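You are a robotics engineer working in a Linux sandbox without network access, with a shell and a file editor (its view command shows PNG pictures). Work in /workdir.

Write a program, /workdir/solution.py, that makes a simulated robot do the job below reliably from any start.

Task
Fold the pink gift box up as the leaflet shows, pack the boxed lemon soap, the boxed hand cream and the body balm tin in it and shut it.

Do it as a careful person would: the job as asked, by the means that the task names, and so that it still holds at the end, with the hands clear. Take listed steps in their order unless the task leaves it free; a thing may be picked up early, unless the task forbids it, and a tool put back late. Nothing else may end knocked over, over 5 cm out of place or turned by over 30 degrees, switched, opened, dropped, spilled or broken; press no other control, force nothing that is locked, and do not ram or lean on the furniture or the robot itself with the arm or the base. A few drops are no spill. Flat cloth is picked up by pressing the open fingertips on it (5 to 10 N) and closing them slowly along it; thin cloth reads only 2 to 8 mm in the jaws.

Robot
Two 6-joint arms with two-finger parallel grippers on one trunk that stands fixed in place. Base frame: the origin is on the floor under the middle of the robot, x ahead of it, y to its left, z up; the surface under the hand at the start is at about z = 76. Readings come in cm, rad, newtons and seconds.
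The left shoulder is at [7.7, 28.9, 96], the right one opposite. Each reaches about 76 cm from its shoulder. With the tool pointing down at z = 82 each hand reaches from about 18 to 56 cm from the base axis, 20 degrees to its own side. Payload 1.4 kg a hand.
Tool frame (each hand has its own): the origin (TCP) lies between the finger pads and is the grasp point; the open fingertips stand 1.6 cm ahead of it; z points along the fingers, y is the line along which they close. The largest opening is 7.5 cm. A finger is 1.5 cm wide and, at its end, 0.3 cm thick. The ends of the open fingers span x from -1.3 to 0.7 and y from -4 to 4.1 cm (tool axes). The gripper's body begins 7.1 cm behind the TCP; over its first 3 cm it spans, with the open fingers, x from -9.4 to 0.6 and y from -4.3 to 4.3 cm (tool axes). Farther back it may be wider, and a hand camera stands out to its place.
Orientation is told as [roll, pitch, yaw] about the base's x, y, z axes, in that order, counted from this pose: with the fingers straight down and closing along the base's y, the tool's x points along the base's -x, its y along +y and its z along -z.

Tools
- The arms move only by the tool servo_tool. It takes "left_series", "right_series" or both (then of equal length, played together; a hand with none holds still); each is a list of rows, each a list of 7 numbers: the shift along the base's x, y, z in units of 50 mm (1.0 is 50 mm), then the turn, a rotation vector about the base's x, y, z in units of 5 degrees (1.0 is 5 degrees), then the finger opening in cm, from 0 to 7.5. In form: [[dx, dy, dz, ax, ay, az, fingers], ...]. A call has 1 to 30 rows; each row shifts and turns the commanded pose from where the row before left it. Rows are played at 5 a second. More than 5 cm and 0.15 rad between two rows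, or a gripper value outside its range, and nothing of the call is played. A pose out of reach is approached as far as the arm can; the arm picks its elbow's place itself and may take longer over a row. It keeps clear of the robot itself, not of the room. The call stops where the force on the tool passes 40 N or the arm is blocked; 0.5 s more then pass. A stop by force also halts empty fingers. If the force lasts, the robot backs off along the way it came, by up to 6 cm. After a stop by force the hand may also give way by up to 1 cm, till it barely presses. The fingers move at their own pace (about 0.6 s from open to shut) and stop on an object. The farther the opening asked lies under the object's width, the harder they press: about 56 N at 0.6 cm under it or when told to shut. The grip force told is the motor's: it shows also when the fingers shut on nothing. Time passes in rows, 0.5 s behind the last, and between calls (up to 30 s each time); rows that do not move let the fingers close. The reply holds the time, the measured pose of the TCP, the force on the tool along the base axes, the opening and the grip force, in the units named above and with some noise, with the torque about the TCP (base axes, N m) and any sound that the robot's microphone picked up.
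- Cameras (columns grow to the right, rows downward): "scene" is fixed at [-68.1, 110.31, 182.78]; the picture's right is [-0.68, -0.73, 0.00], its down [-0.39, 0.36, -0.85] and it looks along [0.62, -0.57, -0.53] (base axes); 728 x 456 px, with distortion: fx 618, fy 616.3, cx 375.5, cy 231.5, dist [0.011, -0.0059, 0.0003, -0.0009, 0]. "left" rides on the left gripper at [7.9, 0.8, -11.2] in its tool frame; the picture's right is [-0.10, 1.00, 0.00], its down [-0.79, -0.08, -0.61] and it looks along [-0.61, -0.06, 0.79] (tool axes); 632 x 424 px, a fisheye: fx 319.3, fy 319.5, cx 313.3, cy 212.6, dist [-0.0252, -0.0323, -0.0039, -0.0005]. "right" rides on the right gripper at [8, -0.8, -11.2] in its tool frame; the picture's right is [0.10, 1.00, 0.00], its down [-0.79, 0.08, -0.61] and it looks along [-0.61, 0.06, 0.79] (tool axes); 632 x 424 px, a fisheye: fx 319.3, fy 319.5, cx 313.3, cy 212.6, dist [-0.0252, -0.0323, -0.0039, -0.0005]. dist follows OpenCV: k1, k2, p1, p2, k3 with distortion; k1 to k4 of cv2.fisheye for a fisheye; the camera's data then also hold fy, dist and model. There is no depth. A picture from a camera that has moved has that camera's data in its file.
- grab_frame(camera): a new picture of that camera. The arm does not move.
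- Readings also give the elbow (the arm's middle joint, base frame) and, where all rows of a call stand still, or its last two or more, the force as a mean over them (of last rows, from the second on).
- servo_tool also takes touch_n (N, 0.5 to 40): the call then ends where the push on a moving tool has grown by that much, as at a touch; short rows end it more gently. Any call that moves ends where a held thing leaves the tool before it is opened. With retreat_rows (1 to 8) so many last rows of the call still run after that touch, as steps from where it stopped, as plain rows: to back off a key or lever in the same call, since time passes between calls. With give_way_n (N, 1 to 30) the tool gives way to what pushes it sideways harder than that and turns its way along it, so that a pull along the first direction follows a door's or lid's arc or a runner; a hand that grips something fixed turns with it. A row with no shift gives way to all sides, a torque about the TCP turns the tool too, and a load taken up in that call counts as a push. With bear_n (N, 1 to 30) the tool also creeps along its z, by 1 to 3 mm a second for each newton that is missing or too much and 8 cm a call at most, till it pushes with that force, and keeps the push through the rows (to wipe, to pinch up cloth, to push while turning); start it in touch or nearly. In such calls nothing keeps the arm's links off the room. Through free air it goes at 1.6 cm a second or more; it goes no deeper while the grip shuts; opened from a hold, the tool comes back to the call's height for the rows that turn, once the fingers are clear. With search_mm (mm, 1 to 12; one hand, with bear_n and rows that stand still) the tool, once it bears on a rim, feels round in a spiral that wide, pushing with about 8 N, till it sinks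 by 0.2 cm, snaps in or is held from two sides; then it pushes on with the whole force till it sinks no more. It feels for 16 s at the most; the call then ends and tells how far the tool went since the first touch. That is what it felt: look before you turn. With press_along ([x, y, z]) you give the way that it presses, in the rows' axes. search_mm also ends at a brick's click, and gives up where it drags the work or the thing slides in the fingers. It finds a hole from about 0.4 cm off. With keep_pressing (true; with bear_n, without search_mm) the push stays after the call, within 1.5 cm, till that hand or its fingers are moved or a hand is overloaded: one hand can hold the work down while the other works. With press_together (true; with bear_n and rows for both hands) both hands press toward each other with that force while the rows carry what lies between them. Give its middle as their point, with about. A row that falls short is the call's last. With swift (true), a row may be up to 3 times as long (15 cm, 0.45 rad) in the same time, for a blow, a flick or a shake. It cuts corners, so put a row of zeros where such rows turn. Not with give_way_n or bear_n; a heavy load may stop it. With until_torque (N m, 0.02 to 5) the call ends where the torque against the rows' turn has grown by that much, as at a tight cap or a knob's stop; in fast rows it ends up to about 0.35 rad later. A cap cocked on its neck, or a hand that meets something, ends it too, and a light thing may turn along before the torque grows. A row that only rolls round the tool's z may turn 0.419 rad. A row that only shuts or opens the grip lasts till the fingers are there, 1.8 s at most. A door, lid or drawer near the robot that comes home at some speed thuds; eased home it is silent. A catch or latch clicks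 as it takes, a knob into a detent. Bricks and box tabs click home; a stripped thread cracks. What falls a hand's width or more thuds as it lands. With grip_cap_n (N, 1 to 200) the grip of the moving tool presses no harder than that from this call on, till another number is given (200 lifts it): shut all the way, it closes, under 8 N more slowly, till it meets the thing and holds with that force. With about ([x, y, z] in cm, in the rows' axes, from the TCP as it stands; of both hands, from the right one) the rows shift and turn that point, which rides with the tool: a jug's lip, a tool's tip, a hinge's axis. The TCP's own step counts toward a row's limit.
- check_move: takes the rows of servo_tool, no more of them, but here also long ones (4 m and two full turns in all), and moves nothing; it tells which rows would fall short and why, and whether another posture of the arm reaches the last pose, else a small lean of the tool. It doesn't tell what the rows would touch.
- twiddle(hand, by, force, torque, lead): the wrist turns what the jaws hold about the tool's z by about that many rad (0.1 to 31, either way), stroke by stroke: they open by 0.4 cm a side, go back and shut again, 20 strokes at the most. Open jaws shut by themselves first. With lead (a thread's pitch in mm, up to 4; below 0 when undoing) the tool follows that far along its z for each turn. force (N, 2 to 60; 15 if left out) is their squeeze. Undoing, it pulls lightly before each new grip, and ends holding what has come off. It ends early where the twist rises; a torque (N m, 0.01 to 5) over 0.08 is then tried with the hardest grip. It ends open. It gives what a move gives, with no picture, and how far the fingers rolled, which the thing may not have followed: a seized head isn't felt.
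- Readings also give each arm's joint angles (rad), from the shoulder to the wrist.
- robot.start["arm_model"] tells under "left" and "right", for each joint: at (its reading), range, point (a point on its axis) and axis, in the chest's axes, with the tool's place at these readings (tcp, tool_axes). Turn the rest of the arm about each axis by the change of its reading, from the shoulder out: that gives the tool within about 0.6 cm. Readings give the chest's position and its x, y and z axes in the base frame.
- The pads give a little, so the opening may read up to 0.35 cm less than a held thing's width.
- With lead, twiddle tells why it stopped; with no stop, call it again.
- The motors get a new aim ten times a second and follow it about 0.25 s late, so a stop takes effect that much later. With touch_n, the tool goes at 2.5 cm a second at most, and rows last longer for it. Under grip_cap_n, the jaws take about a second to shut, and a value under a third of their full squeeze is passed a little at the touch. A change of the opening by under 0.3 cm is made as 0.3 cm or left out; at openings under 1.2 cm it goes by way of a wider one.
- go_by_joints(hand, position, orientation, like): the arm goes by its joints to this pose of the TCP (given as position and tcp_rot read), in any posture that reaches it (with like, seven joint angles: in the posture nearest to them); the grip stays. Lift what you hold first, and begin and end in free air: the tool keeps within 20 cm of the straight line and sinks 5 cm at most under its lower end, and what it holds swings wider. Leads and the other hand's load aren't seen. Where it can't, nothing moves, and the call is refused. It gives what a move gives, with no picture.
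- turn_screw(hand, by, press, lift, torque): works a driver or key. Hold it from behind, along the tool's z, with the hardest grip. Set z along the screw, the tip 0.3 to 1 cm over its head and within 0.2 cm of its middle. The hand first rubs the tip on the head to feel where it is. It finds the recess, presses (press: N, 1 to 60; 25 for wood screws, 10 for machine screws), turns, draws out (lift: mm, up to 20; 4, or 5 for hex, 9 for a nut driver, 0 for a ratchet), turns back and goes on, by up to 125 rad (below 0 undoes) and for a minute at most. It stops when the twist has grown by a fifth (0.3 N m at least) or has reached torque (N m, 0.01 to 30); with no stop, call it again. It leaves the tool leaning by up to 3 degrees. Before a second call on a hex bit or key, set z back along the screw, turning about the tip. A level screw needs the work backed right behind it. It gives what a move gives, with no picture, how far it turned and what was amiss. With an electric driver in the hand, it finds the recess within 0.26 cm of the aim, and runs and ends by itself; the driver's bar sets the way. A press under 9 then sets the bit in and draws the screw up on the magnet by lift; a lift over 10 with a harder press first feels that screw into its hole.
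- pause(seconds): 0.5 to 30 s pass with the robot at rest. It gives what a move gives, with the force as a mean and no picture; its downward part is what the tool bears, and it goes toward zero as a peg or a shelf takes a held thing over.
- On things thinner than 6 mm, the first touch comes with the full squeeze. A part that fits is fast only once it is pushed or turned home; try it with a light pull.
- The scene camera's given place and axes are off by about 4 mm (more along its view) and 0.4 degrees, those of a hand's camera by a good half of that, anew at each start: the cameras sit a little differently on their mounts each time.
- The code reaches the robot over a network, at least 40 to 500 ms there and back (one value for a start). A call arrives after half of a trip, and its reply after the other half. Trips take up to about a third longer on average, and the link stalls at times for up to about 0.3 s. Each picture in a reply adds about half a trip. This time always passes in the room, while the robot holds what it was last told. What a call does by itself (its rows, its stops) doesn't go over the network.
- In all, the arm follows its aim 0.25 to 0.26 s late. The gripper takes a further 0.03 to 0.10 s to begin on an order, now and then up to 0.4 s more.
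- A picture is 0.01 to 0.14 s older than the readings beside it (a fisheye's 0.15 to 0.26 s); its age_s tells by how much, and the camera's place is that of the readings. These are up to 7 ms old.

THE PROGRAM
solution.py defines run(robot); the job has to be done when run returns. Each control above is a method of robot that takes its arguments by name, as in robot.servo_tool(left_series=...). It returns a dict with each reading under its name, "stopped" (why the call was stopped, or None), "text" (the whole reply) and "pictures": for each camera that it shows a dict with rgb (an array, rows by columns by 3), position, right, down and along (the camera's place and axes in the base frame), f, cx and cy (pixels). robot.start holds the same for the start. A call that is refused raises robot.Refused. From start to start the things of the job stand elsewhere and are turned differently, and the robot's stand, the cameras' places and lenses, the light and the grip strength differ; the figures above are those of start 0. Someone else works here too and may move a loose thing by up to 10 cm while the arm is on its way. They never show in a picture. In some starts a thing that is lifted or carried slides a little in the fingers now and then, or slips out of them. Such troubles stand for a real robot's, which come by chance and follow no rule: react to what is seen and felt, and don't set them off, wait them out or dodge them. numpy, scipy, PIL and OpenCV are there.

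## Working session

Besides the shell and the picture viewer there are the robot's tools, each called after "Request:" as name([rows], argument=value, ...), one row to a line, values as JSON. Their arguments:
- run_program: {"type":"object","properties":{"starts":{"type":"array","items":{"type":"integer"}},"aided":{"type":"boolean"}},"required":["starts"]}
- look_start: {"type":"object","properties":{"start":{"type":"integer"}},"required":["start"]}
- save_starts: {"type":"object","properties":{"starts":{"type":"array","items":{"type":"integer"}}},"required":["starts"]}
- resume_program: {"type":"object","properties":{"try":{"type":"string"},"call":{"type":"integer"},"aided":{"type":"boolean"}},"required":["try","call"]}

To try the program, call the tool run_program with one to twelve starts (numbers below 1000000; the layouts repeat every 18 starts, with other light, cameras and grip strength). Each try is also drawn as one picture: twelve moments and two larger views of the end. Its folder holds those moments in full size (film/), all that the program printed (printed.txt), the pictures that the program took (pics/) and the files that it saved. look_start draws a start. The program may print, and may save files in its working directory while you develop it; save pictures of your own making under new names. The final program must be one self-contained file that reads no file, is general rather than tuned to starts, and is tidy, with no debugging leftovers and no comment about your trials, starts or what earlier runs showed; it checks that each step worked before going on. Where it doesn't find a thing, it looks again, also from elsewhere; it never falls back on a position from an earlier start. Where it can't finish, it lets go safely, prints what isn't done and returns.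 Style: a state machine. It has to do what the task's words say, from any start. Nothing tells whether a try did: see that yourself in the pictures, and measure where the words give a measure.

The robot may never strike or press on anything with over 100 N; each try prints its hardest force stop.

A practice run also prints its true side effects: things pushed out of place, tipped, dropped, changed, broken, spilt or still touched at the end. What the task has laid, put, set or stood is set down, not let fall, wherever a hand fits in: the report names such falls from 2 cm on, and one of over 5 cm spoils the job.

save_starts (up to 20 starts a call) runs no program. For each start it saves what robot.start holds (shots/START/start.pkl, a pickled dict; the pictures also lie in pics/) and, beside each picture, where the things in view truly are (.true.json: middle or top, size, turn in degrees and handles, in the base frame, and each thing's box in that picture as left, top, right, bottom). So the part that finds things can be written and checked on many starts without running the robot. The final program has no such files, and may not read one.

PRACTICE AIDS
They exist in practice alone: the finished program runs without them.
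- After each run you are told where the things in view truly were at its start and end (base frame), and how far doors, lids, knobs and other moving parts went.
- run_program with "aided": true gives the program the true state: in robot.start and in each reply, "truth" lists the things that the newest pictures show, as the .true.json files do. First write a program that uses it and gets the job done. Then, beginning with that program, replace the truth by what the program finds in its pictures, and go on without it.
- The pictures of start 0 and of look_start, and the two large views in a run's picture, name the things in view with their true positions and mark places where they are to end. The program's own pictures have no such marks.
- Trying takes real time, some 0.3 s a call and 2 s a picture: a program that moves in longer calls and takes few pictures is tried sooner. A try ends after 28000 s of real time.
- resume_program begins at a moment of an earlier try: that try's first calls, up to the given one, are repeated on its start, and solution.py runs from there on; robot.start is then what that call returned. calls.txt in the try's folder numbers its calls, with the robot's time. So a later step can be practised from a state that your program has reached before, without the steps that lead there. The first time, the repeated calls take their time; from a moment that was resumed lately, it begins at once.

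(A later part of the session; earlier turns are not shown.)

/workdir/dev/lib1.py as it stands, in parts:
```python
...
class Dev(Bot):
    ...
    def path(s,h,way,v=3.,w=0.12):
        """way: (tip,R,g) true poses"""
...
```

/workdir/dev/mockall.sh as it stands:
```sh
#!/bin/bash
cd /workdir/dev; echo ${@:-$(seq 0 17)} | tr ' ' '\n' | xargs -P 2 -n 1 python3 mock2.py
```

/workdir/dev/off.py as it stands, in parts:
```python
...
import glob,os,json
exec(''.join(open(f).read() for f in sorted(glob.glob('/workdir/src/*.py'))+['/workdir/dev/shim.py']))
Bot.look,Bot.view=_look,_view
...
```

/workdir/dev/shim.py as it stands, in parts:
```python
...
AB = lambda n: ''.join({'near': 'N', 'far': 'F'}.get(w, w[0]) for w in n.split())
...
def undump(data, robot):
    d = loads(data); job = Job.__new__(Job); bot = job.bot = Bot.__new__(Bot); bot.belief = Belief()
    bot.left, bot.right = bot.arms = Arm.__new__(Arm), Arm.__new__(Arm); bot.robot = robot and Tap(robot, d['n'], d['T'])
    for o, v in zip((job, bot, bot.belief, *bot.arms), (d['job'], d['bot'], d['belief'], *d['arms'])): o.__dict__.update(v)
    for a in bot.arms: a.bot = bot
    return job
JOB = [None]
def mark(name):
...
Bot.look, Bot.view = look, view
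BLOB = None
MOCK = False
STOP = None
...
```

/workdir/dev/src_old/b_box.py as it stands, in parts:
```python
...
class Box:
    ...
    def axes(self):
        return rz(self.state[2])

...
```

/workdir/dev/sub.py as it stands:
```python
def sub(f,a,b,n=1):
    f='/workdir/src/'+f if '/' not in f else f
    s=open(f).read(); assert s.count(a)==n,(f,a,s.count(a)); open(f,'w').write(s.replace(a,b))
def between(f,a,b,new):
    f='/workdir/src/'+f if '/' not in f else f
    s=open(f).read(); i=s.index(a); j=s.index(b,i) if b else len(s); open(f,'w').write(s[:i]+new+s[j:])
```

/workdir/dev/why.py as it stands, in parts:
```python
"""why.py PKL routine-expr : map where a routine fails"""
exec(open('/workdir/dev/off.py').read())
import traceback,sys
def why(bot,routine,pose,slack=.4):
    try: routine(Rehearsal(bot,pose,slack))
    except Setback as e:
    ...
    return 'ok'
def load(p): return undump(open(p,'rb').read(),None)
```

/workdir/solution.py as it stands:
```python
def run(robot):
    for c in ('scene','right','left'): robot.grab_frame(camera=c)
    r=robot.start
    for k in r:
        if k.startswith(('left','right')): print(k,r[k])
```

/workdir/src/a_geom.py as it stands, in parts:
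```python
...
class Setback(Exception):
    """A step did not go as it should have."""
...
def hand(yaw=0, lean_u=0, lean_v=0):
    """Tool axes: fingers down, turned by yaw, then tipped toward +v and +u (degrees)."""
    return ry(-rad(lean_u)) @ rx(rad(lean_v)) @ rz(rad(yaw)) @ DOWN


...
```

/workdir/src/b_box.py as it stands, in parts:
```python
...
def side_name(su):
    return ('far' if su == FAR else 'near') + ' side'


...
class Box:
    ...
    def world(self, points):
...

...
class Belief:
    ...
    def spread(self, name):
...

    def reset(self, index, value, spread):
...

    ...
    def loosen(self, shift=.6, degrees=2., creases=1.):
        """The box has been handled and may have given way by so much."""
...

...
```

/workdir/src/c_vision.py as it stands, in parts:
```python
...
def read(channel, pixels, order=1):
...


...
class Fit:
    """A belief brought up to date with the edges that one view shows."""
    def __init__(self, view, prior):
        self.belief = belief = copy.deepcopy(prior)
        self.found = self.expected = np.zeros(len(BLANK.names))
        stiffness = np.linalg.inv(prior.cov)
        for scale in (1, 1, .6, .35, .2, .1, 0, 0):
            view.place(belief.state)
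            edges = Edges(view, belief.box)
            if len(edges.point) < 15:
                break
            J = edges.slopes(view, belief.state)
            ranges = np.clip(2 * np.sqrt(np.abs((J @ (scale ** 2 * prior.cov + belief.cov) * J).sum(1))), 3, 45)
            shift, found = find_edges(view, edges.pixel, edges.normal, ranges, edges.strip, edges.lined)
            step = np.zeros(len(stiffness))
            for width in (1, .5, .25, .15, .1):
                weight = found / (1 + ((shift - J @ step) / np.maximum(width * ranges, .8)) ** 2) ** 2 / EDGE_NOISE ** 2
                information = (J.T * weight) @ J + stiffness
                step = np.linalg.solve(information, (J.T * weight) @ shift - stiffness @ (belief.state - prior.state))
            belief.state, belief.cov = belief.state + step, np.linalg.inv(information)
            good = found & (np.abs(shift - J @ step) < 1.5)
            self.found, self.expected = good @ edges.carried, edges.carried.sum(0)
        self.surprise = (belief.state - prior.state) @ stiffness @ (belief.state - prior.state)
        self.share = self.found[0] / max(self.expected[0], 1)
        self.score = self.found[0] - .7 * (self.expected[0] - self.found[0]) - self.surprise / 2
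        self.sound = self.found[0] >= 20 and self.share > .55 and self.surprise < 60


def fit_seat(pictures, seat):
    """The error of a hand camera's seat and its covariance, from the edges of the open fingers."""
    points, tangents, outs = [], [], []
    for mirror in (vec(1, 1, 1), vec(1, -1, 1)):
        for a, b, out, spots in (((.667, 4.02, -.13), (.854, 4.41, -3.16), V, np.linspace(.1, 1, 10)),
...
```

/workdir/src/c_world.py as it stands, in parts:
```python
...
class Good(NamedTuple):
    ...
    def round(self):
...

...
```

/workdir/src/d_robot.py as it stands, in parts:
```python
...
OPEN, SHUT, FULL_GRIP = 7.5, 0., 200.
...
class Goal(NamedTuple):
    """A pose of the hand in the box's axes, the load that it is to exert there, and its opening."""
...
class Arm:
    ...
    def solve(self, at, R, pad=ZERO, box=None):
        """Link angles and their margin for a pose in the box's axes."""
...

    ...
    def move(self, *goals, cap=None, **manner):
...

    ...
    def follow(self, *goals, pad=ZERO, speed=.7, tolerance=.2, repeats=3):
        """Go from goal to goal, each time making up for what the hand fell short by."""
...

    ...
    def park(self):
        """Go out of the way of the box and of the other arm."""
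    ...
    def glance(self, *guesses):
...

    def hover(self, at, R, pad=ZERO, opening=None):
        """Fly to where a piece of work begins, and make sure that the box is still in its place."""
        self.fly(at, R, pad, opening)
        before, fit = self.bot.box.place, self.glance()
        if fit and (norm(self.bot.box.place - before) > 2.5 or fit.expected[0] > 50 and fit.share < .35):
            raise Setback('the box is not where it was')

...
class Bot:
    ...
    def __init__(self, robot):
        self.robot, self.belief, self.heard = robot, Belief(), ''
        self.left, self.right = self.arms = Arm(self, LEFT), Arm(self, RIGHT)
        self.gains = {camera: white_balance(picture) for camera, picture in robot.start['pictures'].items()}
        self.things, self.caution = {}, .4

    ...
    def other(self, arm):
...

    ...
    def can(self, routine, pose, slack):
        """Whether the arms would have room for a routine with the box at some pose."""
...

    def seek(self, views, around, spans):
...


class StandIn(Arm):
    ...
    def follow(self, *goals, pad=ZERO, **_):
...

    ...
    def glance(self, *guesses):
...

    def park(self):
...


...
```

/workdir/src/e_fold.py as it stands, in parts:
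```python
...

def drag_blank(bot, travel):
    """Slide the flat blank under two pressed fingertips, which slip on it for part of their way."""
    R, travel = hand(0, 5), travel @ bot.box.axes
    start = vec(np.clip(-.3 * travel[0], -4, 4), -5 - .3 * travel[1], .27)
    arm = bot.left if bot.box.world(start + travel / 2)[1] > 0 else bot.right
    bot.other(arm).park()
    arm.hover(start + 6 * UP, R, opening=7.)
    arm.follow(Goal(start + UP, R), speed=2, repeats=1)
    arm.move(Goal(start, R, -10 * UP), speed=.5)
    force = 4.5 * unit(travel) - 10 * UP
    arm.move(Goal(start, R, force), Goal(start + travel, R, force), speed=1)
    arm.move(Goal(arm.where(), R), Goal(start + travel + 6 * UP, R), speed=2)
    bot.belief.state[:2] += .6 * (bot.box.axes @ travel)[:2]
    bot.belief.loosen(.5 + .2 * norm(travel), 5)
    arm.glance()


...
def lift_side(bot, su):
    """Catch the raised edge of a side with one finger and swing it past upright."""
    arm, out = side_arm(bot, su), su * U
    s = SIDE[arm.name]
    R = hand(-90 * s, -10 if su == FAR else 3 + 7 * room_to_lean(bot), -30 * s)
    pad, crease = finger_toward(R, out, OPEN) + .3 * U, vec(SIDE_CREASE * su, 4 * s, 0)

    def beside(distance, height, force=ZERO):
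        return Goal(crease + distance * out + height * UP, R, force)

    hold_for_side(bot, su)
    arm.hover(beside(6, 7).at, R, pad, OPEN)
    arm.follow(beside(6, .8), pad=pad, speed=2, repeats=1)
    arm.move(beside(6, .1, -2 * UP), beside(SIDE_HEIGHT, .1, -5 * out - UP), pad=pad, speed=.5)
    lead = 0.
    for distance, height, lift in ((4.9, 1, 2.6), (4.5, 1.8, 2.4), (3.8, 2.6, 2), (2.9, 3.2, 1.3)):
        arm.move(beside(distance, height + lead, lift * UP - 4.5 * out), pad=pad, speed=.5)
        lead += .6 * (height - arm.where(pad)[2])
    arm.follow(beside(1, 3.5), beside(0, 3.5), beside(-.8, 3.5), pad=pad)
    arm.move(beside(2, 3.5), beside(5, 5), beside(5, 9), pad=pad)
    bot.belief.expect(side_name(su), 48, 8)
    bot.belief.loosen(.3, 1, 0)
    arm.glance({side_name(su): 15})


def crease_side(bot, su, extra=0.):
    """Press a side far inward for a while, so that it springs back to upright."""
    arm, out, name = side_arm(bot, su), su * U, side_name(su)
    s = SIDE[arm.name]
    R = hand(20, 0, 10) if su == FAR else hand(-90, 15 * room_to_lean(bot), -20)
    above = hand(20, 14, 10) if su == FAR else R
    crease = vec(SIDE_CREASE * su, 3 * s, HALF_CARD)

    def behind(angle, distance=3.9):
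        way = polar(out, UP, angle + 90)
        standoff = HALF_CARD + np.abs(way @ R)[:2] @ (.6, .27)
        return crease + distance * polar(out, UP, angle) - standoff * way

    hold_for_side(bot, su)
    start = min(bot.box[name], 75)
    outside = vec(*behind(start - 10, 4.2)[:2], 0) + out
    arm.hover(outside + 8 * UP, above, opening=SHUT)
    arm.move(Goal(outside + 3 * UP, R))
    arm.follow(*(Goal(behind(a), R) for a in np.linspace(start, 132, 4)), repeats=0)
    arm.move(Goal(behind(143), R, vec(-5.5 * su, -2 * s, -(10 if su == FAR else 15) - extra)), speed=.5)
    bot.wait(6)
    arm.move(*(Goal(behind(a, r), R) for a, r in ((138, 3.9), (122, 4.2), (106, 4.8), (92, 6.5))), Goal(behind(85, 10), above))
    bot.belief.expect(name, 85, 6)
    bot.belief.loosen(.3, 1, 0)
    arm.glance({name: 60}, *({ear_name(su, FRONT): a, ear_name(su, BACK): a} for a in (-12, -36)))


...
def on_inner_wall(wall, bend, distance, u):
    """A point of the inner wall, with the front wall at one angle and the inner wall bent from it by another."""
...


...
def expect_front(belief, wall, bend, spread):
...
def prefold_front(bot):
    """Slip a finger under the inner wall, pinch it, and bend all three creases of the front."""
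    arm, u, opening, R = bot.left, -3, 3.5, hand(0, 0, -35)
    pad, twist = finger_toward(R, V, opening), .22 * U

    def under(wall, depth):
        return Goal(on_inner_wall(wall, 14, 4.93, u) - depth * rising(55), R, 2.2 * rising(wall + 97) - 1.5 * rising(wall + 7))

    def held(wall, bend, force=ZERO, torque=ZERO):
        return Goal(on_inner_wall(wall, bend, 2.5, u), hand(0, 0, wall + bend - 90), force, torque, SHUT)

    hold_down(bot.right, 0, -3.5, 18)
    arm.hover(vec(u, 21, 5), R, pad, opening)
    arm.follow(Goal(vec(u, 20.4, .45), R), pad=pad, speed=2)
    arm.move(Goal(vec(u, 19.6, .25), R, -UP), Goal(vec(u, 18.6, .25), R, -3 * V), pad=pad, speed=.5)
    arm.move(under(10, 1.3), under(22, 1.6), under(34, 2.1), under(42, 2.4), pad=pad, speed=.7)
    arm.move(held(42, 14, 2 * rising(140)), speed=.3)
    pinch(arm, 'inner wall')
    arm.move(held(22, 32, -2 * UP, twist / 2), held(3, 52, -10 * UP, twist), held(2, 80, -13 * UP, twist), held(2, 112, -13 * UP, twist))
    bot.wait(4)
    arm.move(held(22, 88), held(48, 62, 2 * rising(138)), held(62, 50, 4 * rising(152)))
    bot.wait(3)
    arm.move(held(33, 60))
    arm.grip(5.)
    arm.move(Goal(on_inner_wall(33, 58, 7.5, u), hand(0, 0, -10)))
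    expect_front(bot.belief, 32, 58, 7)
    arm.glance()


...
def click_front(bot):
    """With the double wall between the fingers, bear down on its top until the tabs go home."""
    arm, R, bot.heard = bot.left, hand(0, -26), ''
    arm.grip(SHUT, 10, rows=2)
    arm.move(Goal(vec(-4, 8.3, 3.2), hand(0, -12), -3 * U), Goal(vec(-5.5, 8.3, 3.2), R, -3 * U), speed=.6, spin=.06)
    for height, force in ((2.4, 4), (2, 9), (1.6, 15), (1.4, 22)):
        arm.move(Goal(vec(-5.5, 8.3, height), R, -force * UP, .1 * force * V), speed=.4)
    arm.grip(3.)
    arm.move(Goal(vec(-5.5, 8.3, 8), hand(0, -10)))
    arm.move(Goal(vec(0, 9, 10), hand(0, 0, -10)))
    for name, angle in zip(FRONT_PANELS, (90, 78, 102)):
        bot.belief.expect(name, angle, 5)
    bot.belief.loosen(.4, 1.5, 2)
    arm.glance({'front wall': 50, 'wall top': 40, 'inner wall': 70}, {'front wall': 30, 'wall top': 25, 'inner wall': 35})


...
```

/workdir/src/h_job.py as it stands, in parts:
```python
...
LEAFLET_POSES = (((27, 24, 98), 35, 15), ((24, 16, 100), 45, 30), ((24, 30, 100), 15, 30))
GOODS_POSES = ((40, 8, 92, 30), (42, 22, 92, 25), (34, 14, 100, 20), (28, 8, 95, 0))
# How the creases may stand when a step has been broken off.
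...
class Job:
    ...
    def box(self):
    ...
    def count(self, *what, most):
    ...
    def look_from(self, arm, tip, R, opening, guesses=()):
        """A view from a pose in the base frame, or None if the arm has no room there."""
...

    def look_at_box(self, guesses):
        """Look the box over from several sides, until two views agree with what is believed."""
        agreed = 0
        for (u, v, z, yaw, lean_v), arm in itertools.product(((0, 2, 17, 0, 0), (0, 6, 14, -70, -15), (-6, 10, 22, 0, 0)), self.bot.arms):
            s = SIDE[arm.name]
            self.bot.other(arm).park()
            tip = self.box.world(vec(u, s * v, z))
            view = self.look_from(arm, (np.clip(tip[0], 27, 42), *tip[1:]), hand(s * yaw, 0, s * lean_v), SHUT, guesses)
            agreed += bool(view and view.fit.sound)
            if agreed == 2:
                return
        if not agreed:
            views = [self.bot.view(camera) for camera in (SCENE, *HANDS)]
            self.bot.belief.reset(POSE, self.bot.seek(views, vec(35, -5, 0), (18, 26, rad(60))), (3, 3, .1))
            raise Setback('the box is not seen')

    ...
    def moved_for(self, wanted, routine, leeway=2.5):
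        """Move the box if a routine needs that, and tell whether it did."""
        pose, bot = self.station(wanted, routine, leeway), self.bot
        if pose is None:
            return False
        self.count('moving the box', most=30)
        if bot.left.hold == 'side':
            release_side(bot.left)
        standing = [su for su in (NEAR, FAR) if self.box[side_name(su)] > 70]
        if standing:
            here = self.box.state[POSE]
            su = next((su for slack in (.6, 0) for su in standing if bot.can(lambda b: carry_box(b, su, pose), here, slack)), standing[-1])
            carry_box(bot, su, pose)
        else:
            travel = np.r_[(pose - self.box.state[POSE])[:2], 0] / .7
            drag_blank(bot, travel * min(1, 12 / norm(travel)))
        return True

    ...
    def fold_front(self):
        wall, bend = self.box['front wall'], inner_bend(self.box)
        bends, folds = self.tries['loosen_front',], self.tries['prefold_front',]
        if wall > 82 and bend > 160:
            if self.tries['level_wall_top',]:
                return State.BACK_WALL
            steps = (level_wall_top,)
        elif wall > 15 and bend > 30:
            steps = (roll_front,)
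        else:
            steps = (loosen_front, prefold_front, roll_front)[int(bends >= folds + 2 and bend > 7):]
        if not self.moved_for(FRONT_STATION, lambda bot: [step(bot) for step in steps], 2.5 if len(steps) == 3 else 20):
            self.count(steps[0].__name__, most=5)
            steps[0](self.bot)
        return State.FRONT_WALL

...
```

```bash
cd /workdir; cat src/f_lid.py src/g_pack.py src/c_world.py
```

```text
# ---------------------------------------------------------------- the back wall and the lid

TRAY_GRASP = Goal(vec(-SIDE_CREASE, 4, 2.8), hand(-90, 0, -27))


def lid_frame(wall, lid):
    """The lid's crease, the way along the lid and the way out of its inner face, for two crease angles."""
    return (vec(0, -8.65, HALF_CARD) + 5.11 * polar(-V, UP, wall), polar(-V, UP, wall + lid), polar(-V, UP, wall + lid + 90))


def hold_tray(bot, pose=None, tilt=0.):
    """Have the near side in the left hand, with the box at some pose: tipped up, or pressed on the table."""
    arm = bot.left
    if arm.hold != 'side':
        take_side(arm, NEAR, TRAY_GRASP)
    if pose is not None:
        shift_box(arm, TRAY_GRASP, pose, tilt)
        if not tilt:
            arm.move(Goal(arm.where(), TRAY_GRASP.R, -12 * UP))
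        arm.glance()


def raise_lid(bot):
    """Tip the box up, put a finger under the lid, and swing the back wall up as the box comes down."""
    left, right = bot.arms

    def tipped(tilt, torque=ZERO):
        return Goal(tilted(tilt, TRAY_GRASP.at), rx(-rad(tilt)) @ TRAY_GRASP.R, torque=torque)

    def under(tilt, wall, lid, gap, force=0., lean=45):
        crease, along, inward = lid_frame(wall, lid)
        return Goal(tilted(tilt, crease + 16 * along - gap * inward), hand(-75, 15, lean), force * inward)

    hold_tray(bot)
    right.fly(vec(0, -38, 9), hand(-75, 15, 30), opening=SHUT)
    left.move(*(tipped(tilt, -.07 * U) for tilt in (10, 20, 27)))
    right.move(under(27, -3, -2, 5), speed=2)
    bot.play({left: left.way([tipped(18), tipped(9), TRAY_GRASP._replace(force=-12 * UP)], spin=.05),
              right: right.way([under(18, 15, 8, 1.5, 1), under(9, 35, 12, .5, 1), under(0, 52, 12, .3, 1)])})
    right.move(under(0, 70, 10, .3, 1, 40), under(0, 90, 14, .3, 1, 40))
    bot.wait(4)
    right.move(under(0, 70, 10, .3, 0, 40), under(0, 50, 4, 3, 0, 40), under(0, 30, 0, 4, 0, 40))
    bot.belief.expect('back wall', 38, 8)
    bot.belief.expect('lid', 0, 4)
    for name in ('flap', wing_name(FAR), wing_name(NEAR)):
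        bot.belief.expect(name, None, 1)
    bot.belief.loosen(.7, 2.5, 2)
    left.glance({'back wall': 5})


def fold_wing(bot, su, most=158):
    """Pinch a wing from above and swing it far in over the lid."""
    arm, name = bot.right, wing_name(su)

    def grasp(angle, wall=None, twist=0.):
        box = bot.box
        crease, along, inward = lid_frame(box['back wall'] if wall is None else wall, box['lid'])
        out, tip = polar(su * U, inward, angle), rx(-rad(box['base']))
        z, x = -polar(along, out, 5), -polar(out, along, -5)
        return Goal(tilted(box['base'], crease + WING_CREASE * su * U + 13.2 * along + 3.7 * out),
                    tip @ np.array([x, np.cross(z, x), z]).T, torque=tip @ np.cross(U, inward) * su * twist)

    def drawn_back(goal, distance):
        return goal._replace(at=goal.at - distance * goal.R[:, 2])

    arm.hover(*drawn_back(grasp(bot.box[name]), 5.5)[:2], opening=OPEN)
    start, wall = bot.box[name], bot.box['back wall']
    arm.move(drawn_back(grasp(start), 3), speed=2)
    arm.follow(grasp(start), speed=1, tolerance=.3, repeats=2)
    pinch(arm, name)
    raised = wall + 10 * (su == FAR)
    arm.move(*(grasp(a, np.interp(a, (start, start + 60), (wall, raised)), .18) for a in np.linspace(start, most, 12)[1:]))
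    bot.wait(4)
    arm.move(*map(grasp, np.linspace(most, 95, 6)[1:]))
    arm.grip(3.)
    arm.move(drawn_back(grasp(95), 6), speed=2.5)
    bot.belief.expect(name, 90, 6)
    bot.belief.loosen(.4, 1.5, 2.5)
    arm.glance({name: 55})


def fold_flap(bot, most=108):
    """Pinch the flap by its end and bend it in; it is left springy, so that it will hold the lid shut."""
    arm = bot.right

    def grasp(wall, lid, angle, back=0., torque=ZERO):
        crease, along, inward = lid_frame(wall, lid)
        out = polar(along, inward, angle)
        R = np.array([-U, np.cross(out, U), -out]).T @ ry(rad(-25))
        return Goal(crease + LID * along + 2.3 * out + 2 * U - back * R[:, 2], R, torque=torque)

    def angles():
        return vec(bot.box['back wall'], bot.box['lid'], bot.box['flap'])

    arm.hover(*grasp(*angles(), back=6)[:2], opening=OPEN)
    start, bent = angles(), vec(24, 5, most)
    rest = vec(start[0] + 3, start[1], 55)
    arm.follow(grasp(*start), speed=1, tolerance=.3, repeats=2)
    pinch(arm, 'flap')
    arm.move(*(grasp(*a, torque=-.15 * U) for a in np.linspace(start, bent, 9)[1:]))
    bot.wait(4)
    arm.move(*(grasp(*a) for a in np.linspace(bent, rest, 7)[1:]))
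    arm.grip(5.)
    arm.move(grasp(*rest, back=6))
    bot.belief.expect('flap', 55, 7)
    bot.belief.loosen(.4, 1.5, 3)
    arm.glance()


def shut_lid(bot):
    """The right hand brings the lid over while the left one tucks its flap in; then the lid is pressed home."""
    left, right = bot.arms
    u, stop, pusher = 2 * U, hand(0, 0, -50), hand(0, 0, -38)
    upper, lower = finger_toward(hand(), V, 7.26), finger_toward(hand(), -V, 7.)
    behind_wall = vec(2, -8.9, 3.3)

    def on_lid(wall, lid, distance, force=1., gap=0.):
        crease, along, inward = lid_frame(wall, lid)
        return Goal(crease + distance * along - (HALF_CARD + gap) * inward + u, hand(0, 0, 55), force * inward)

    def on_flap(gape, angle, distance, gap=.15):
        crease, along, inward = lid_frame(90, 90 - gape)
        return (crease + LID * along + distance * polar(along, inward, angle)
                + (HALF_CARD + gap) * polar(along, inward, angle - 90) - u)

    right.park()
    left.hover(vec(-2, 11, 6), stop, opening=SHUT)
    left.follow(Goal(vec(-2, 9.1, 3.8), stop), repeats=1)
    left.hold, wall = 'box', bot.box['back wall']
    right.hover(on_lid(wall, 0, 15.5, gap=2.5).at, hand(0, 0, 55), upper, 7.)
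    right.move(on_lid(wall + 5, 0, 15.5, .5), on_lid(60, 3, 15), on_lid(78, 8, 13), on_lid(89, 14, 10, 1.5), pad=upper)
    right.move(on_lid(90, 26, 8, 2.5), on_lid(90, 36, 6.8, 3), pad=upper, speed=.8)
    right.follow(Goal(behind_wall, hand(0, 0, 55)), pad=lower, repeats=1)
    for lean in (48, 42):
        right.move(Goal(behind_wall, hand(0, 0, lean), vec(0, 1, -2), -.15 * U), pad=lower, spin=.04)
    left.move(Goal(vec(-2, 13, 5), pusher), Goal(vec(-2, 12.5, 11.5), pusher), Goal(on_flap(26, 55, 3.7, .8), pusher))
    for lean, gape, angle, distance in ((39, 26, 60, 3.7), (39, 26, 85, 3.6), (39, 26, 110, 3.5), (39, 26, 112, 3.4),
                                        (33, 19, 110, 3.2), (28, 13, 108, 2.8), (25, 10, 104, 2.2)):
        goals = {right: (Goal(behind_wall, hand(0, 0, lean)), lower),
                 left: (Goal(on_flap(gape, angle, distance) - .9 * V * (angle > 100), pusher), ZERO)}
        bot.play({arm: arm.way([goal], pad, speed=.5, spin=.05, give=arm.order - arm.joints) for arm, (goal, pad) in goals.items()})
    left.move(Goal(vec(-2, 9, 7.5), pusher), Goal(vec(-2, 11, 9), pusher))
    right.move(Goal(behind_wall, hand(0, 0, 18), -4 * UP, -.3 * U), pad=lower, spin=.04)
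    left.move(Goal(vec(-2, 8, 9), pusher), Goal(vec(-2, 6.5, 6.5), pusher), Goal(vec(-2, 6.5, 5.4), pusher, -8 * UP))
    bot.wait(4)
    right.move(Goal(behind_wall + vec(0, -3, 8), hand(0, 0, 15)), pad=lower, speed=2)
    left.move(Goal(vec(-2, 8, 9), pusher), Goal(vec(-2, 12, 14), pusher))
    left.hold = None
    for name, angle in (('back wall', 90), ('lid', 90), ('flap', 90)):
        bot.belief.expect(name, angle, 4)
    bot.belief.loosen(1, 4)
    left.glance({'back wall': 60, 'lid': 40, 'flap': 60}, {'back wall': 85, 'lid': 70, 'flap': 70})


# ---------------------------------------------------------------- packing

GRASP_HEIGHT, CARRY_HEIGHT = .7, 8.
SPOTS = {CREAM: ((5, 0, 90),), TIN: tuple((-2.8, 3.5, a) for a in range(0, 180, 30)), SOAP: ((-2.5, -3.8, 0), (-3.3, -3.2, 90))}
OTHER_SPOTS = tuple(itertools.product(np.arange(-4.5, 5, 1.5), np.arange(-5, 5, 1.5), (0, 90)))
TABLE_SPOTS = tuple(itertools.product((14, 16, 18), range(-24, 25, 4), range(0, 180, 30)))
FREE_FLOOR = np.array([(-7.6, -8), (7.6, 6.9)])


class Grasp(NamedTuple):
    """How an arm is to take a good (base frame) and where it is to set it down (the box's axes)."""
    arm: Arm
    tip: np.ndarray
    R: np.ndarray
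    spot: Goal


def grasp_axes(azimuth, across, along):
    """A hand that closes across some direction, tipped across and along that direction (degrees)."""
    return rz(rad(azimuth)) @ rx(rad(across)) @ ry(rad(along)) @ DOWN


def on_free_floor(box, good, pose):
    """Whether a good lies in the box where neither the wings nor the flap will meet it."""
    points = box.local(good.outline(pose))
    return (points[:, :2] > FREE_FLOOR[0]).all() and (points[:, :2] < FREE_FLOOR[1]).all() and points[:, 2].max() < 4.4


def find_spot(bot, arm, good, along, things, spots):
    """The roomiest of these spots at which a hand that is tipped so far can set the good down, or None."""
    box, others = bot.box, np.vstack([b for name, b in bot.things.items() if name != good.name] + [TRUNK])
    card, found = box.surface(), []
    for u, v, angle in spots:
        pose = np.r_[box.world(vec(u, v, .3)), box.state[2] + rad(angle)]
        body, at = good.balls(pose)[:, :3], vec(u, v, .3 + GRASP_HEIGHT)
        handy = norm(pose[:2] - SHOULDER[arm.name]) < 48 and cdist(body, card).min() > 3.5
        if (handy or on_free_floor(box, good, pose)) and cdist(body, others[:, :3]).min() > 2.9:
            for R in (grasp_axes(angle + flip, 0, along) for flip in (0, 180)):
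                postures, margins = zip(*(arm.solve(at + rise * UP, R) for rise in (0, 3, 7)))
                if min(margins) > .13:
                    gap = min(arm.gap(q, good.size[1] + 1, things) for q in postures)
                    found.append((min(gap, 1.3) + .1 * min(*margins, .5), Goal(at, R)))
    room, spot = max(found, key=lambda entry: entry[0], default=(0, None))
    return spot if room > .45 else None


def plan_grasp(bot, good, pose, arms):
    """The most upright way to take a good and put it in the box or, if it lies far off, nearer by; or None."""
    card = bot.box.surface(rims=True)
    things = np.vstack([balls(card[card[:, 2] > TABLE + .6], .14), TRUNK,
                        *(b for name, b in bot.things.items() if name not in (good.name, 'strip'))])
    tip, opening = pose[:3] + GRASP_HEIGHT * UP, min(OPEN, good.size[1] + 2)
    azimuths = range(0, 360, 15) if good.round else (deg(pose[3]), deg(pose[3]) + 180)
    most = 0 if good.round else deg(np.arctan(1.6 / good.size[1]))
    far_off = min(norm(pose[:2] - SHOULDER[h]) for h in HANDS) > 51
    choices = [(SPOTS[good], 0), (OTHER_SPOTS, 50)] + [(TABLE_SPOTS, 7)] * int(far_off)
    ways = [way for way in itertools.product(range(-24, 25, 3), range(-40, 41, 5), choices) if abs(way[0]) <= most]
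    spot_for = functools.lru_cache(None)(lambda arm, along, spots: find_spot(bot, arm, good, along, things, spots))
    for across, along, (spots, _) in sorted(ways, key=lambda way: abs(way[0]) + .3 * abs(way[1]) + way[2][1]):
        found = []
        for arm, azimuth in itertools.product(arms, azimuths):
            R = grasp_axes(azimuth, across, along)
            postures, margins = zip(*(arm.reach(tip + rise * UP, R) for rise in (0, 5)))
            if (min(margins) > .08 and (hand_corners(opening)[8:] @ R.T + tip)[:, 2].min() > TABLE + 1.5
                    and min(arm.gap(q, opening, things) for q in postures) > .3 and spot_for(arm, along, spots)):
                found.append((min(margins), Grasp(arm, tip, R, spot_for(arm, along, spots))))
        if found:
            return max(found, key=lambda entry: entry[0])[1]
    return None


def in_box_axes(box, tip, R):
    return Goal(box.local(tip), box.axes.T @ R)


def raised(goal, height):
    return goal._replace(at=goal.at + height * UP)


def pack_good(bot, good, grasp):
    """Take a good from where the hand hovers over it, and set it down in the box."""
    arm, width, spot = grasp.arm, good.size[1], grasp.spot
    goal = in_box_axes(bot.box, grasp.tip, grasp.R)

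    def check_hold():
        if abs(arm.width - width) > .8:
            raise Setback(f'the {good.name} is not in the fingers')

    arm.follow(raised(goal, 2.5), speed=2, repeats=1)
    arm.follow(goal, speed=1.5, tolerance=.3, repeats=2)
    arm.grip(SHUT, 25, rows=6)
    check_hold()
    arm.load = (good.outline(vec(0, 0, -GRASP_HEIGHT, np.arctan2(grasp.R[1, 0], grasp.R[0, 0])))) @ grasp.R
    del bot.things[good.name]
    arm.move(raised(goal, 2.5), speed=1)
    check_hold()
    arm.move(Goal(vec(*goal.at[:2] - 3 * unit(goal.at[:2]), CARRY_HEIGHT), goal.R), speed=2)
    check_hold()
    arm.fly(vec(*spot.at[:2], CARRY_HEIGHT), spot.R, floor=CARRY_HEIGHT - 1)
    check_hold()
    before = bot.box.place
    arm.glance()
    if norm(bot.box.place - before) > 1:
        arm.fly(vec(*spot.at[:2], CARRY_HEIGHT), spot.R, floor=CARRY_HEIGHT - 1)
    arm.follow(raised(spot, 6), raised(spot, 3), speed=2, repeats=1)
    arm.follow(spot, speed=1, repeats=1)
    check_hold()
    arm.load = arm.load[:0]
    arm.grip(width + 1, rows=3)
    arm.move(raised(spot, 7), speed=2.5)


def draw_nearer(bot, good, pose):
    """Hook a fingertip behind one end of a good and draw that end toward the robot."""
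    arm = bot.left if pose[1] > 0 else bot.right
    toward = unit(np.r_[SHOULDER[arm.name] - pose[:2], 0])
    along = polar(U, V, deg(pose[3]))
    along *= np.sign(along @ toward) * (not good.round)
    behind = unit(-toward + (toward @ along) * along)
    start = pose[:3] + along * (good.size[0] / 2 - 1.2) + behind * (good.size[1] / 2 + 1.5) + 1. * UP
    end = start - behind * (1.5 + .5 * good.size[0])
    things = np.vstack([b for name, b in bot.things.items() if name not in (good.name, 'strip')])
    for lean, yaw in itertools.product(range(10, 56, 5), (90, -90, 0)):
        R = rz(np.arctan2(-toward[1], -toward[0])) @ hand(yaw, lean)
        postures, margins = zip(*(arm.reach(p, R) for p in (start + 4 * UP, start, end)))
        if min(margins) > .08 and min(arm.gap(q, SHUT, things) for q in postures) > 0:
            start, end = (in_box_axes(bot.box, p, R) for p in (start, end))
            bot.other(arm).park()
            arm.fly(*raised(start, 4)[:2], opening=SHUT)
            arm.follow(raised(start, 2.5), start, repeats=2)
            arm.follow(*(start._replace(at=p) for p in np.linspace(start.at, end.at, 4)[1:]), repeats=1)
            arm.move(Goal(end.at + .2 * (start.at - end.at) + UP, end.R), raised(end, 6))
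            return arm
    raise Setback(f'the {good.name} is out of reach')


# ---------------------------------------------------------------- the leaflet and the goods

DRAWINGS = ((-14.8, 5.5, 3.2), (-2.3, 5.2, 3.6), (12.8, 4.6, 3.4), (-14.8, 14.5, 2), (-4.7, 14.3, 2), (6, 14, 2.2),
            (15.8, 14, 2.3), (-14.8, 23.2, 1.8), (-5, 23.2, 1.8), (5.3, 23.2, 1.8), (15.3, 23.6, 2))


def on_easel(spots):
    """Points of the leaflet (across, up its slope) from the middle of its easel."""
    return np.c_[.48 * spots[:, 1] - 9.65, -spots[:, 0], .88 * spots[:, 1]]


def find_leaflet(views):
    """Balls that cover the leaflet and the foot of its easel, found by its pink drawings; None if it is not seen."""
    spots = grid(np.arange(-20, 20.1, 1), np.arange(1, 28, 1.14))
    outside = np.min([norm(spots - (a, b), axis=1) - r for a, b, r in DRAWINGS], axis=0)
    weights = (outside < 0) / (outside < 0).sum() - (outside > 2) / (outside > 2).sum()
    pose, score = search(views, on_easel(spots), weights, vec(44, 50, 0), (18, 22, rad(30)))
    if score < .4:
        return None
    points = np.vstack([on_easel(grid(np.linspace(-21, 21, 22), np.linspace(0, 30, 16))),
                        grid(np.linspace(-9.6, 9.6, 11), [-21], [0])])
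    return balls(points @ rz(pose[2]).T + vec(*pose[:2], TABLE), .8)


class Good(NamedTuple):
    """A thing to pack: its size, the hues and least saturation of its coloured part, and where that part begins."""
    name: str
    size: tuple
    hues: tuple
    saturation: float
    coloured_from: float = 0.

    @property
    def round(self):
        return self.size[0] == self.size[1]

    def outline(self, pose, lowest=0.):
        """Points along its upper and lower rim for a pose (x, y, z of its foot, turn)."""
        rim = np.array([polar(U, V, a) for a in range(0, 360, 15)]) if self.round else grid((-1, 0, 1), (-1, 0, 1), [0])
        points = np.vstack([rim * self.size / 2 + z * UP for z in (lowest, self.size[2])])
        return points @ rz(pose[3]).T + pose[:3]

    def balls(self, pose):
        across = (np.linspace(-s / 2 + 1, s / 2 - 1, int(s / 1.2)) for s in self.size[:2])
        points = grid(*across, [self.size[2] - 1])
        points = points[norm(points[:, :2], axis=1) < (1.8 if self.round else 9)]
        return balls(points @ rz(pose[3]).T + pose[:3], 1.1)


CREAM = Good('hand cream', (11.5, 3, 2.6), (85, 170), .17)
SOAP = Good('lemon soap', (7.5, 4.8, 2.6), (37, 62), .45)
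TIN = Good('body balm tin', (5.2, 5.2, 2.4), (195, 235), .28, 1.4)
GOODS = (CREAM, TIN, SOAP)
COMPASS = np.array([polar(U, V, a)[:2] for a in range(0, 360, 10)])


class Patch(NamedTuple):
    """A patch of colour in a view: how far it reaches in each direction in which its end is seen."""
    view: View
    middle: np.ndarray
    directions: np.ndarray
    reach: np.ndarray


def patches(view, good):
    hue, saturation, value = np.moveaxis(cv2.cvtColor(cv2.GaussianBlur(view.rgb, (0, 0), .7), cv2.COLOR_RGB2HSV), 2, 0)
    mask = (hue > good.hues[0]) & (hue < good.hues[1]) & (saturation > good.saturation) & (value > 22)
    mask = cv2.morphologyEx(mask.astype(np.uint8), cv2.MORPH_OPEN, np.ones((2, 2), np.uint8), anchor=(0, 0))
    count, labels = cv2.connectedComponents(cv2.morphologyEx(mask, cv2.MORPH_CLOSE, np.ones((7, 7), np.uint8)))
    found = []
    for label in range(1, count):
        pixels = np.argwhere(labels == label)[:, ::-1]
        if len(pixels) >= 50:
            along = pixels @ COMPASS.T
            seen = read(view.clear, pixels[along.argmax(0)] + 2 * COMPASS, 0) > 0
            found.append(Patch(view, pixels.mean(0), COMPASS[seen], along.max(0)[seen] + .5))
    return [patch for patch in found if len(patch.reach) >= 16]


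def fit_good(good, seen, start, height):
    """The pose at which a good fills these patches, and its misfit (cm); its foot is at about some height."""
    def misfit(pose):
        points = good.outline(pose, good.coloured_from)
        return np.concatenate([((p.view.project(points) @ p.directions.T).max(0) - p.reach)
                               * norm(start - p.view.position) / p.view.picture['f'] for p in seen])

    limits = vec(-np.inf, -np.inf, height - .8, -np.inf), vec(np.inf, np.inf, height + .5, np.inf)
    fits = [least_squares(lambda pose: np.r_[misfit(pose), 2 * (pose[2] - height)], vec(*start[:2], height, rad(a)),
                          bounds=limits, loss='soft_l1', f_scale=.3, max_nfev=20)
            for a in ((0,) if good.round else (0, 60, 120))]
    pose = min(fits, key=lambda fit: fit.cost).x
    return pose, np.sqrt(np.mean(misfit(pose) ** 2))


def find_good(good, views, around, radius, height):
    """The pose of a good that lies within a radius of some place, or None if the views do not show it."""
    def spot(patch):
        return patch.view.floor_point(patch.middle, height + .8 * good.size[2])

    seen = [patch for view in views for patch in patches(view, good) if norm(spot(patch)[:2] - around[:2]) < radius]
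    fits = [(*fit_good(good, [patch], spot(patch), height), patch) for patch in seen]
    fits = [(pose, misfit, patch) for pose, misfit, patch in fits if misfit < .35]
    if not fits:
        return None
    best = min(fits, key=lambda fit: fit[1] + .01 * norm(fit[0][:2] - around[:2]) + .005 * norm(fit[0][:3] - fit[2].view.position))[0]
    same = [patch for pose, _, patch in fits if norm(pose[:2] - best[:2]) < 3 and patch.view.locate]
    return fit_good(good, same, best[:3], height)[0] if len(same) > 1 else best
```

```bash
cd /workdir/dev; cat > /tmp/p.py <<'E'
import sys; sys.path.insert(0,'/workdir/dev')
from sub import *
f='c_vision.py'
sub(f,"""        self.sound = self.found[0] >= 20 and self.share > .55 and self.surprise < 60
""","""        self.sound = self.found[0] >= 20 and self.share > .55 and self.surprise < 60

    def shows(self, name):
        \"\"\"Whether the edges of one panel were found.\"\"\"
        i = BLANK.names.index(name)
        return self.sound and self.found[i] >= max(5, .45 * self.expected[i])
""")
f='d_robot.py'
sub(f,"""    def hover(self, at, R, pad=ZERO, opening=None):
""","""    def inspect(self, name, *guesses):
        \"\"\"Measure the angle of a panel that has just been worked on.\"\"\"
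        fit = self.glance(*guesses)
        if fit and not fit.shows(name):
            self.bot.doubted = name
            raise Setback(f'the {name} is not seen')

    def hover(self, at, R, pad=ZERO, opening=None):
""")
sub(f,"self.things, self.caution = {}, .4","self.things, self.caution, self.doubted = {}, .4, None")
f='e_fold.py'
between(f,"def drag_blank","    bot.other(arm).park()",'''def drag_blank(bot, name, u, travel):
    """Slide the flat blank under two pressed fingertips, which slip on it for part of their way."""
    arm, R, travel = bot.arm(name), hand(0, 5), travel @ bot.box.axes
    start = vec(u, -5 - .3 * travel[1], .27)
''')
sub(f,"    arm.glance({side_name(su): 15})","    arm.inspect(side_name(su), {side_name(su): 10}, {side_name(su): 25})")
sub(f,"    arm.glance({name: 60}, *(","    arm.inspect(name, {name: 60}, *(")
sub(f,"    arm.glance({name: 55})","    arm.inspect(name, {name: 55})")
sub(f,"""    expect_front(bot.belief, 32, 58, 7)
    arm.glance()""","""    expect_front(bot.belief, 22, 68, 7)
    arm.inspect('inner wall')""")
sub(f,"    arm.glance({'front wall': 50,","    arm.inspect('front wall', {'front wall': 50,")
sub(f,"arm.move(Goal(on_inner_wall(33, 58, 7.5, u), hand(0, 0, -10)))","arm.move(Goal(on_inner_wall(33, 60, 7.5, u), hand(0, 0, -10)))")
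f='f_lid.py'
sub(f,"left.glance({'back wall': 5})","left.inspect('back wall', {'back wall': 5})")
sub(f,"    arm.glance({name: 55})","    arm.inspect(name, {name: 55})")
sub(f,"""    bot.belief.loosen(.4, 1.5, 3)
    arm.glance()""","""    bot.belief.loosen(.4, 1.5, 3)
    arm.inspect('flap', {'flap': 25})""")
sub(f,"""    left.move(Goal(vec(-2, 8, 9), pusher), Goal(vec(-2, 6.5, 6.5), pusher), Goal(vec(-2, 6.5, 5.4), pusher, -8 * UP))
""","""    left.move(Goal(vec(-2, 8, 9), pusher), Goal(vec(-2, 6.5, 6.8), pusher))
    left.follow(Goal(vec(-2, 6.5, 5.9), pusher), Goal(vec(-2, 6.5, 5.3), pusher), repeats=2)
""")
sub(f,"    left.glance({'back wall': 60, 'lid'","    left.inspect('lid', {'back wall': 60, 'lid'")
f='h_job.py'
sub(f,"""            drag_blank(bot, travel * min(1, 12 / norm(travel)))
""","""            travel *= min(1, 12 / norm(travel))
            middle = np.clip(-.3 * travel @ self.box.axes[:, 0], -4, 4)
            ways = list(itertools.product(HANDS if self.box.world(-5 * V)[1] + .2 * travel[1] > 0 else HANDS[::-1], np.linspace(middle, 7, 4)))
            way = next((way for slack in (.8, 0) for way in ways if bot.can(lambda b: drag_blank(b, *way, travel), here, slack)), ways[3])
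            drag_blank(bot, *way, travel)
""")
sub(f,"""        standing = [su for su in (NEAR, FAR) if self.box[side_name(su)] > 70]
        if standing:
            here = self.box.state[POSE]
""","""        here, standing = self.box.state[POSE], [su for su in (NEAR, FAR) if self.box[side_name(su)] > 70]
        if standing:
""")
sub(f,"(pose - self.box.state[POSE])[:2]","(pose - here)[:2]")
sub(f,"""            steps = (loosen_front, prefold_front, roll_front)[int(bends >= folds + 2 and bend > 7):]""",
"""            steps = (loosen_front, prefold_front, roll_front)[int(bends - 2 * folds >= (2 if bend > 4.5 else 3)):]""")
sub(f,"self.count(steps[0].__name__, most=5)","self.count(steps[0].__name__, most=9 if len(steps) == 3 else 5)")
between(f,"    def look_at_box","        if not agreed:",'''    def look_at_box(self, guesses):
        """Look the box over from several sides, until two views agree with what is believed and nothing is in doubt."""
        bot, agreed = self.bot, 0
        for (u, v, z, yaw, lean_v), arm in itertools.product(BOX_POSES, bot.arms):
            s, tip = SIDE[arm.name], self.box.world(vec(u, SIDE[arm.name] * v, z))
            bot.other(arm).park()
            view = self.look_from(arm, (np.clip(tip[0], 27, 42), *tip[1:]), hand(s * yaw, 0, s * lean_v), SHUT, guesses)
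            agreed += bool(view and view.fit.sound)
            if view and bot.doubted and view.fit.shows(bot.doubted):
                bot.doubted = None
            if agreed >= 2 and not bot.doubted:
                break
        bot.doubted = None
''')
sub(f,"""            views = [self.bot.view(camera) for camera in (SCENE, *HANDS)]
            self.bot.belief.reset(POSE, self.bot.seek(""","""            views = [bot.view(camera) for camera in (SCENE, *HANDS)]
            bot.belief.reset(POSE, bot.seek(""")
sub(f,"GOODS_POSES = ","BOX_POSES = ((0, 2, 17, 0, 0), (0, 6, 14, -70, -15), (-6, 10, 22, 0, 0))\nGOODS_POSES = ")
f='/workdir/dev/shim.py'
sub(f,"BLOB = None\n","""_shows = Fit.shows
def shows(self, name):
    i = BLANK.names.index(name); T = JOB[0].bot.robot.T; r = _shows(self, name)
    print(f"  ? {AB(name)} {self.found[i]:.0f}/{self.expected[i]:.0f} sd{self.belief.spread(name):.1f} {self.belief.box[name]:.0f}/{T[name]['now'] if name in T else np.nan:.0f}" + ' UNSEEN' * (not r)); return r
Fit.shows = shows
BLOB = None
""")
sub(f,"    for a in bot.arms: a.bot = bot\n","    for a in bot.arms: a.bot = bot\n    bot.__dict__.setdefault('doubted', None)\n")
E
python3 /tmp/p.py; cat mockall.sh; ls; export OMP_NUM_THREADS=1; nproc; time ./mockall.sh 2>&1 | tail -20
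```

```text
#!/bin/bash
cd /workdir/dev; echo ${@:-$(seq 0 17)} | tr ' ' '\n' | xargs -P 2 -n 1 python3 mock2.py
blob.py
blob_.py
build.sh
cal1.py
cal2.py
cal3.py
cal4.py
e1.py
e10.py
e11.py
e12.py
e13.py
e14.py
e15.py
e16.py
e17.py
e18.py
e19.py
e2.py
e20.py
e21.py
e22.py
e23.py
e24.py
e25.py
e26.py
e27.py
e28.py
e29.py
e3.py
e30.py
e31.py
e32.py
e33.py
e34.py
e35.py
e36.py
e37.py
e4.py
e5.py
e6.py
e7.py
e8.py
e9.py
fing.py
fit0.py
fit1.py
fit2.py
fit3.py
g1.py
geo.py
kin.py
kq.py
leaf.py
leaflets.json
lg
lib0.py
lib1.py
lib2.py
lib3.py
lib4.py
lib5.py
lib6.py
mk.sh
mock.py
mock2.py
mock_extra.py
mockall.sh
off.py
plan.py
pr.sh
shim.py
src_old
src_v1
sub.py
t1.py
t10.py
t11.py
t12.py
t13.py
t14.py
t15.py
t16.py
t2.py
t3.py
t4.py
t5.py
t6.py
t7.py
t8.py
t9.py
top.py
util.py
v1.py
v2.py
verb.py
why.py
x1.py
1
0 Setback("a place is out of the left arm's reach") main:2314 > g:2264 > prefold_front:1425 > move:863 > way:856 END FRONT_WALL calls 291 sim 40 real 0 wt8? iw4? Fs85? Ffe80? Fbe87? Ns87? Nfe88? Nbe87?
1 Setback("a place is out of the left arm's reach") main:2314 > g:2264 > prefold_front:1425 > move:863 > way:856 END FRONT_WALL calls 291 sim 40 real 0 wt8? iw4? Fs85? Ffe80? Fbe87? Ns87? Nfe88? Nbe87?
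2 Setback("a place is out of the left arm's reach") main:2314 > g:2264 > prefold_front:1425 > move:863 > way:856 END FRONT_WALL calls 291 sim 40 real 0 wt8? iw4? Fs85? Ffe80? Fbe87? Ns87? Nfe88? Nbe87?
3 Setback("a place is out of the left arm's reach") main:2314 > g:2264 > prefold_front:1425 > move:863 > way:856 END FRONT_WALL calls 291 sim 40 real 0 wt8? iw4? Fs85? Ffe80? Fbe87? Ns87? Nfe88? Nbe87?
4 Setback("a place is out of the left arm's reach") main:2314 > g:2264 > prefold_front:1425 > move:863 > way:856 END FRONT_WALL calls 291 sim 40 real 0 wt8? iw4? Fs85? Ffe80? Fbe87? Ns87? Nfe88? Nbe87?
5 Setback("a place is out of the left arm's reach") main:2314 > g:2264 > prefold_front:1425 > move:863 > way:856 END FRONT_WALL calls 291 sim 40 real 0 wt8? iw4? Fs85? Ffe80? Fbe87? Ns87? Nfe88? Nbe87?
6 Setback("a place is out of the left arm's reach") main:2314 > g:2264 > prefold_front:1425 > move:863 > way:856 END FRONT_WALL calls 291 sim 40 real 0 wt8? iw4? Fs85? Ffe80? Fbe87? Ns87? Nfe88? Nbe87?
7 Setback("a place is out of the left arm's reach") main:2314 > g:2264 > prefold_front:1425 > move:863 > way:856 END FRONT_WALL calls 291 sim 40 real 0 wt8? iw4? Fs85? Ffe80? Fbe87? Ns87? Nfe88? Nbe87?
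8 Setback("a place is out of the left arm's reach") main:2314 > g:2264 > prefold_front:1425 > move:863 > way:856 END FRONT_WALL calls 291 sim 40 real 0 wt8? iw4? Fs85? Ffe80? Fbe87? Ns87? Nfe88? Nbe87?
9 Setback("a place is out of the left arm's reach") main:2314 > g:2264 > prefold_front:1425 > move:863 > way:856 END FRONT_WALL calls 291 sim 40 real 0 wt8? iw4? Fs85? Ffe80? Fbe87? Ns87? Nfe88? Nbe87?
10 Setback("a place is out of the left arm's reach") main:2314 > g:2264 > prefold_front:1425 > move:863 > way:856 END FRONT_WALL calls 291 sim 40 real 0 wt8? iw4? Fs85? Ffe80? Fbe87? Ns87? Nfe88? Nbe87?
11 Setback("a place is out of the left arm's reach") main:2314 > g:2264 > prefold_front:1425 > move:863 > way:856 END FRONT_WALL calls 291 sim 40 real 0 wt8? iw4? Fs85? Ffe80? Fbe87? Ns87? Nfe88? Nbe87?
12 Setback("a place is out of the left arm's reach") main:2314 > g:2264 > prefold_front:1425 > move:863 > way:856 END FRONT_WALL calls 291 sim 40 real 0 wt8? iw4? Fs85? Ffe80? Fbe87? Ns87? Nfe88? Nbe87?
13 Setback("a place is out of the left arm's reach") main:2314 > g:2264 > prefold_front:1425 > move:863 > way:856 END FRONT_WALL calls 291 sim 40 real 0 wt8? iw4? Fs85? Ffe80? Fbe87? Ns87? Nfe88? Nbe87?
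14 Setback("a place is out of the left arm's reach") main:2314 > g:2264 > prefold_front:1425 > move:863 > way:856 END FRONT_WALL calls 291 sim 40 real 0 wt8? iw4? Fs85? Ffe80? Fbe87? Ns87? Nfe88? Nbe87?
15 Setback("a place is out of the left arm's reach") main:2314 > g:2264 > prefold_front:1425 > move:863 > way:856 END FRONT_WALL calls 291 sim 40 real 0 wt8? iw4? Fs85? Ffe80? Fbe87? Ns87? Nfe88? Nbe87?
16 Setback("a place is out of the left arm's reach") main:2314 > g:2264 > prefold_front:1425 > move:863 > way:856 END FRONT_WALL calls 291 sim 40 real 0 wt8? iw4? Fs85? Ffe80? Fbe87? Ns87? Nfe88? Nbe87?
17 Setback("a place is out of the left arm's reach") main:2314 > g:2264 > prefold_front:1425 > move:863 > way:856 END FRONT_WALL calls 291 sim 40 real 0 wt8? iw4? Fs85? Ffe80? Fbe87? Ns87? Nfe88? Nbe87?
real	0m5.836s
user	0m10.223s
sys	0m0.879s
```

```bash
cd /workdir/dev; mkdir -p old; mv e[0-9].py e[12][0-9].py e3[0-5].py t[0-9]*.py lib*.py cal*.py fit*.py v[12].py x1.py g1.py old/; export OMP_NUM_THREADS=1; cat > /tmp/w.py <<'E'
exec(open('/workdir/dev/why.py').read())
job=load('/workdir/runs/060_start0/m275.pkl'); bot=job.bot
for yaw in (0,):
  for y in (-17,-15,-13,-11,-9):
    print(y,[why(bot,prefold_front,vec(x,y,rad(yaw)),.4) for x in (30,32,34,36)])
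arm=bot.left
for pose in ((32,-15,0),(32,-11,0)):
  bot.belief.state[:3]=pose
  for w,b in ((2,100),(2,112),(22,88),(48,62),(62,50),(10,102)):
    q,m=arm.solve(on_inner_wall(w,b,2.5,-3),hand(0,0,w+b-90)); print(pose,w,b,q.round(2),round(m,2))
E
python3 /tmp/w.py; sed -n '1425p' ../solution.py
```

```text
-17 ['left room:prefol1429', "left's reac:prefol1434", "left's reac:prefol1434", "left's reac:prefol1434"]
-15 ['left room:prefol1429', "left's reac:prefol1434", "left's reac:prefol1434", "left's reac:prefol1434"]
-13 ['left room:prefol1429', "left's reac:prefol1436", "left's reac:prefol1434", "left's reac:prefol1434"]
-11 ['left room:prefol1429', "left's reac:prefol1436", "left's reac:prefol1436", "left's reac:prefol1436"]
-9 ['left room:prefol1429', 'ok', "left's reac:prefol1436", "left's reac:prefol1436"]
(32, -15, 0) 2 100 [0.89 0.89 1.26 1.15 1.7  0.9 ] 0.39
(32, -15, 0) 2 112 [0.94 1.15 0.84 1.5  1.81 0.98] 0.04
(32, -15, 0) 22 88 [0.93 1.05 0.93 1.45 1.78 0.96] 0.09
(32, -15, 0) 48 62 [0.95 1.12 0.71 1.6  1.77 0.98] -0.06
(32, -15, 0) 62 50 [0.97 1.35 0.24 1.87 1.78 1.  ] -0.33
(32, -15, 0) 10 102 [0.93 1.09 0.9  1.46 1.8  0.97] 0.08
(32, -11, 0) 2 100 [0.83 0.78 1.48 1.04 1.71 0.84] 0.5
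(32, -11, 0) 2 112 [0.89 0.98 1.17 1.32 1.83 0.93] 0.21
(32, -11, 0) 22 88 [0.88 0.89 1.23 1.29 1.79 0.91] 0.24
(32, -11, 0) 48 62 [0.9  0.92 1.09 1.41 1.79 0.93] 0.13
(32, -11, 0) 62 50 [0.92 1.01 0.91 1.53 1.8  0.96] 0.0
(32, -11, 0) 10 102 [0.88 0.93 1.21 1.3  1.81 0.92] 0.24
    arm.move(held(22, 88), held(48, 62, 2 * rising(138)), held(62, 50, 4 * rising(152)))
```

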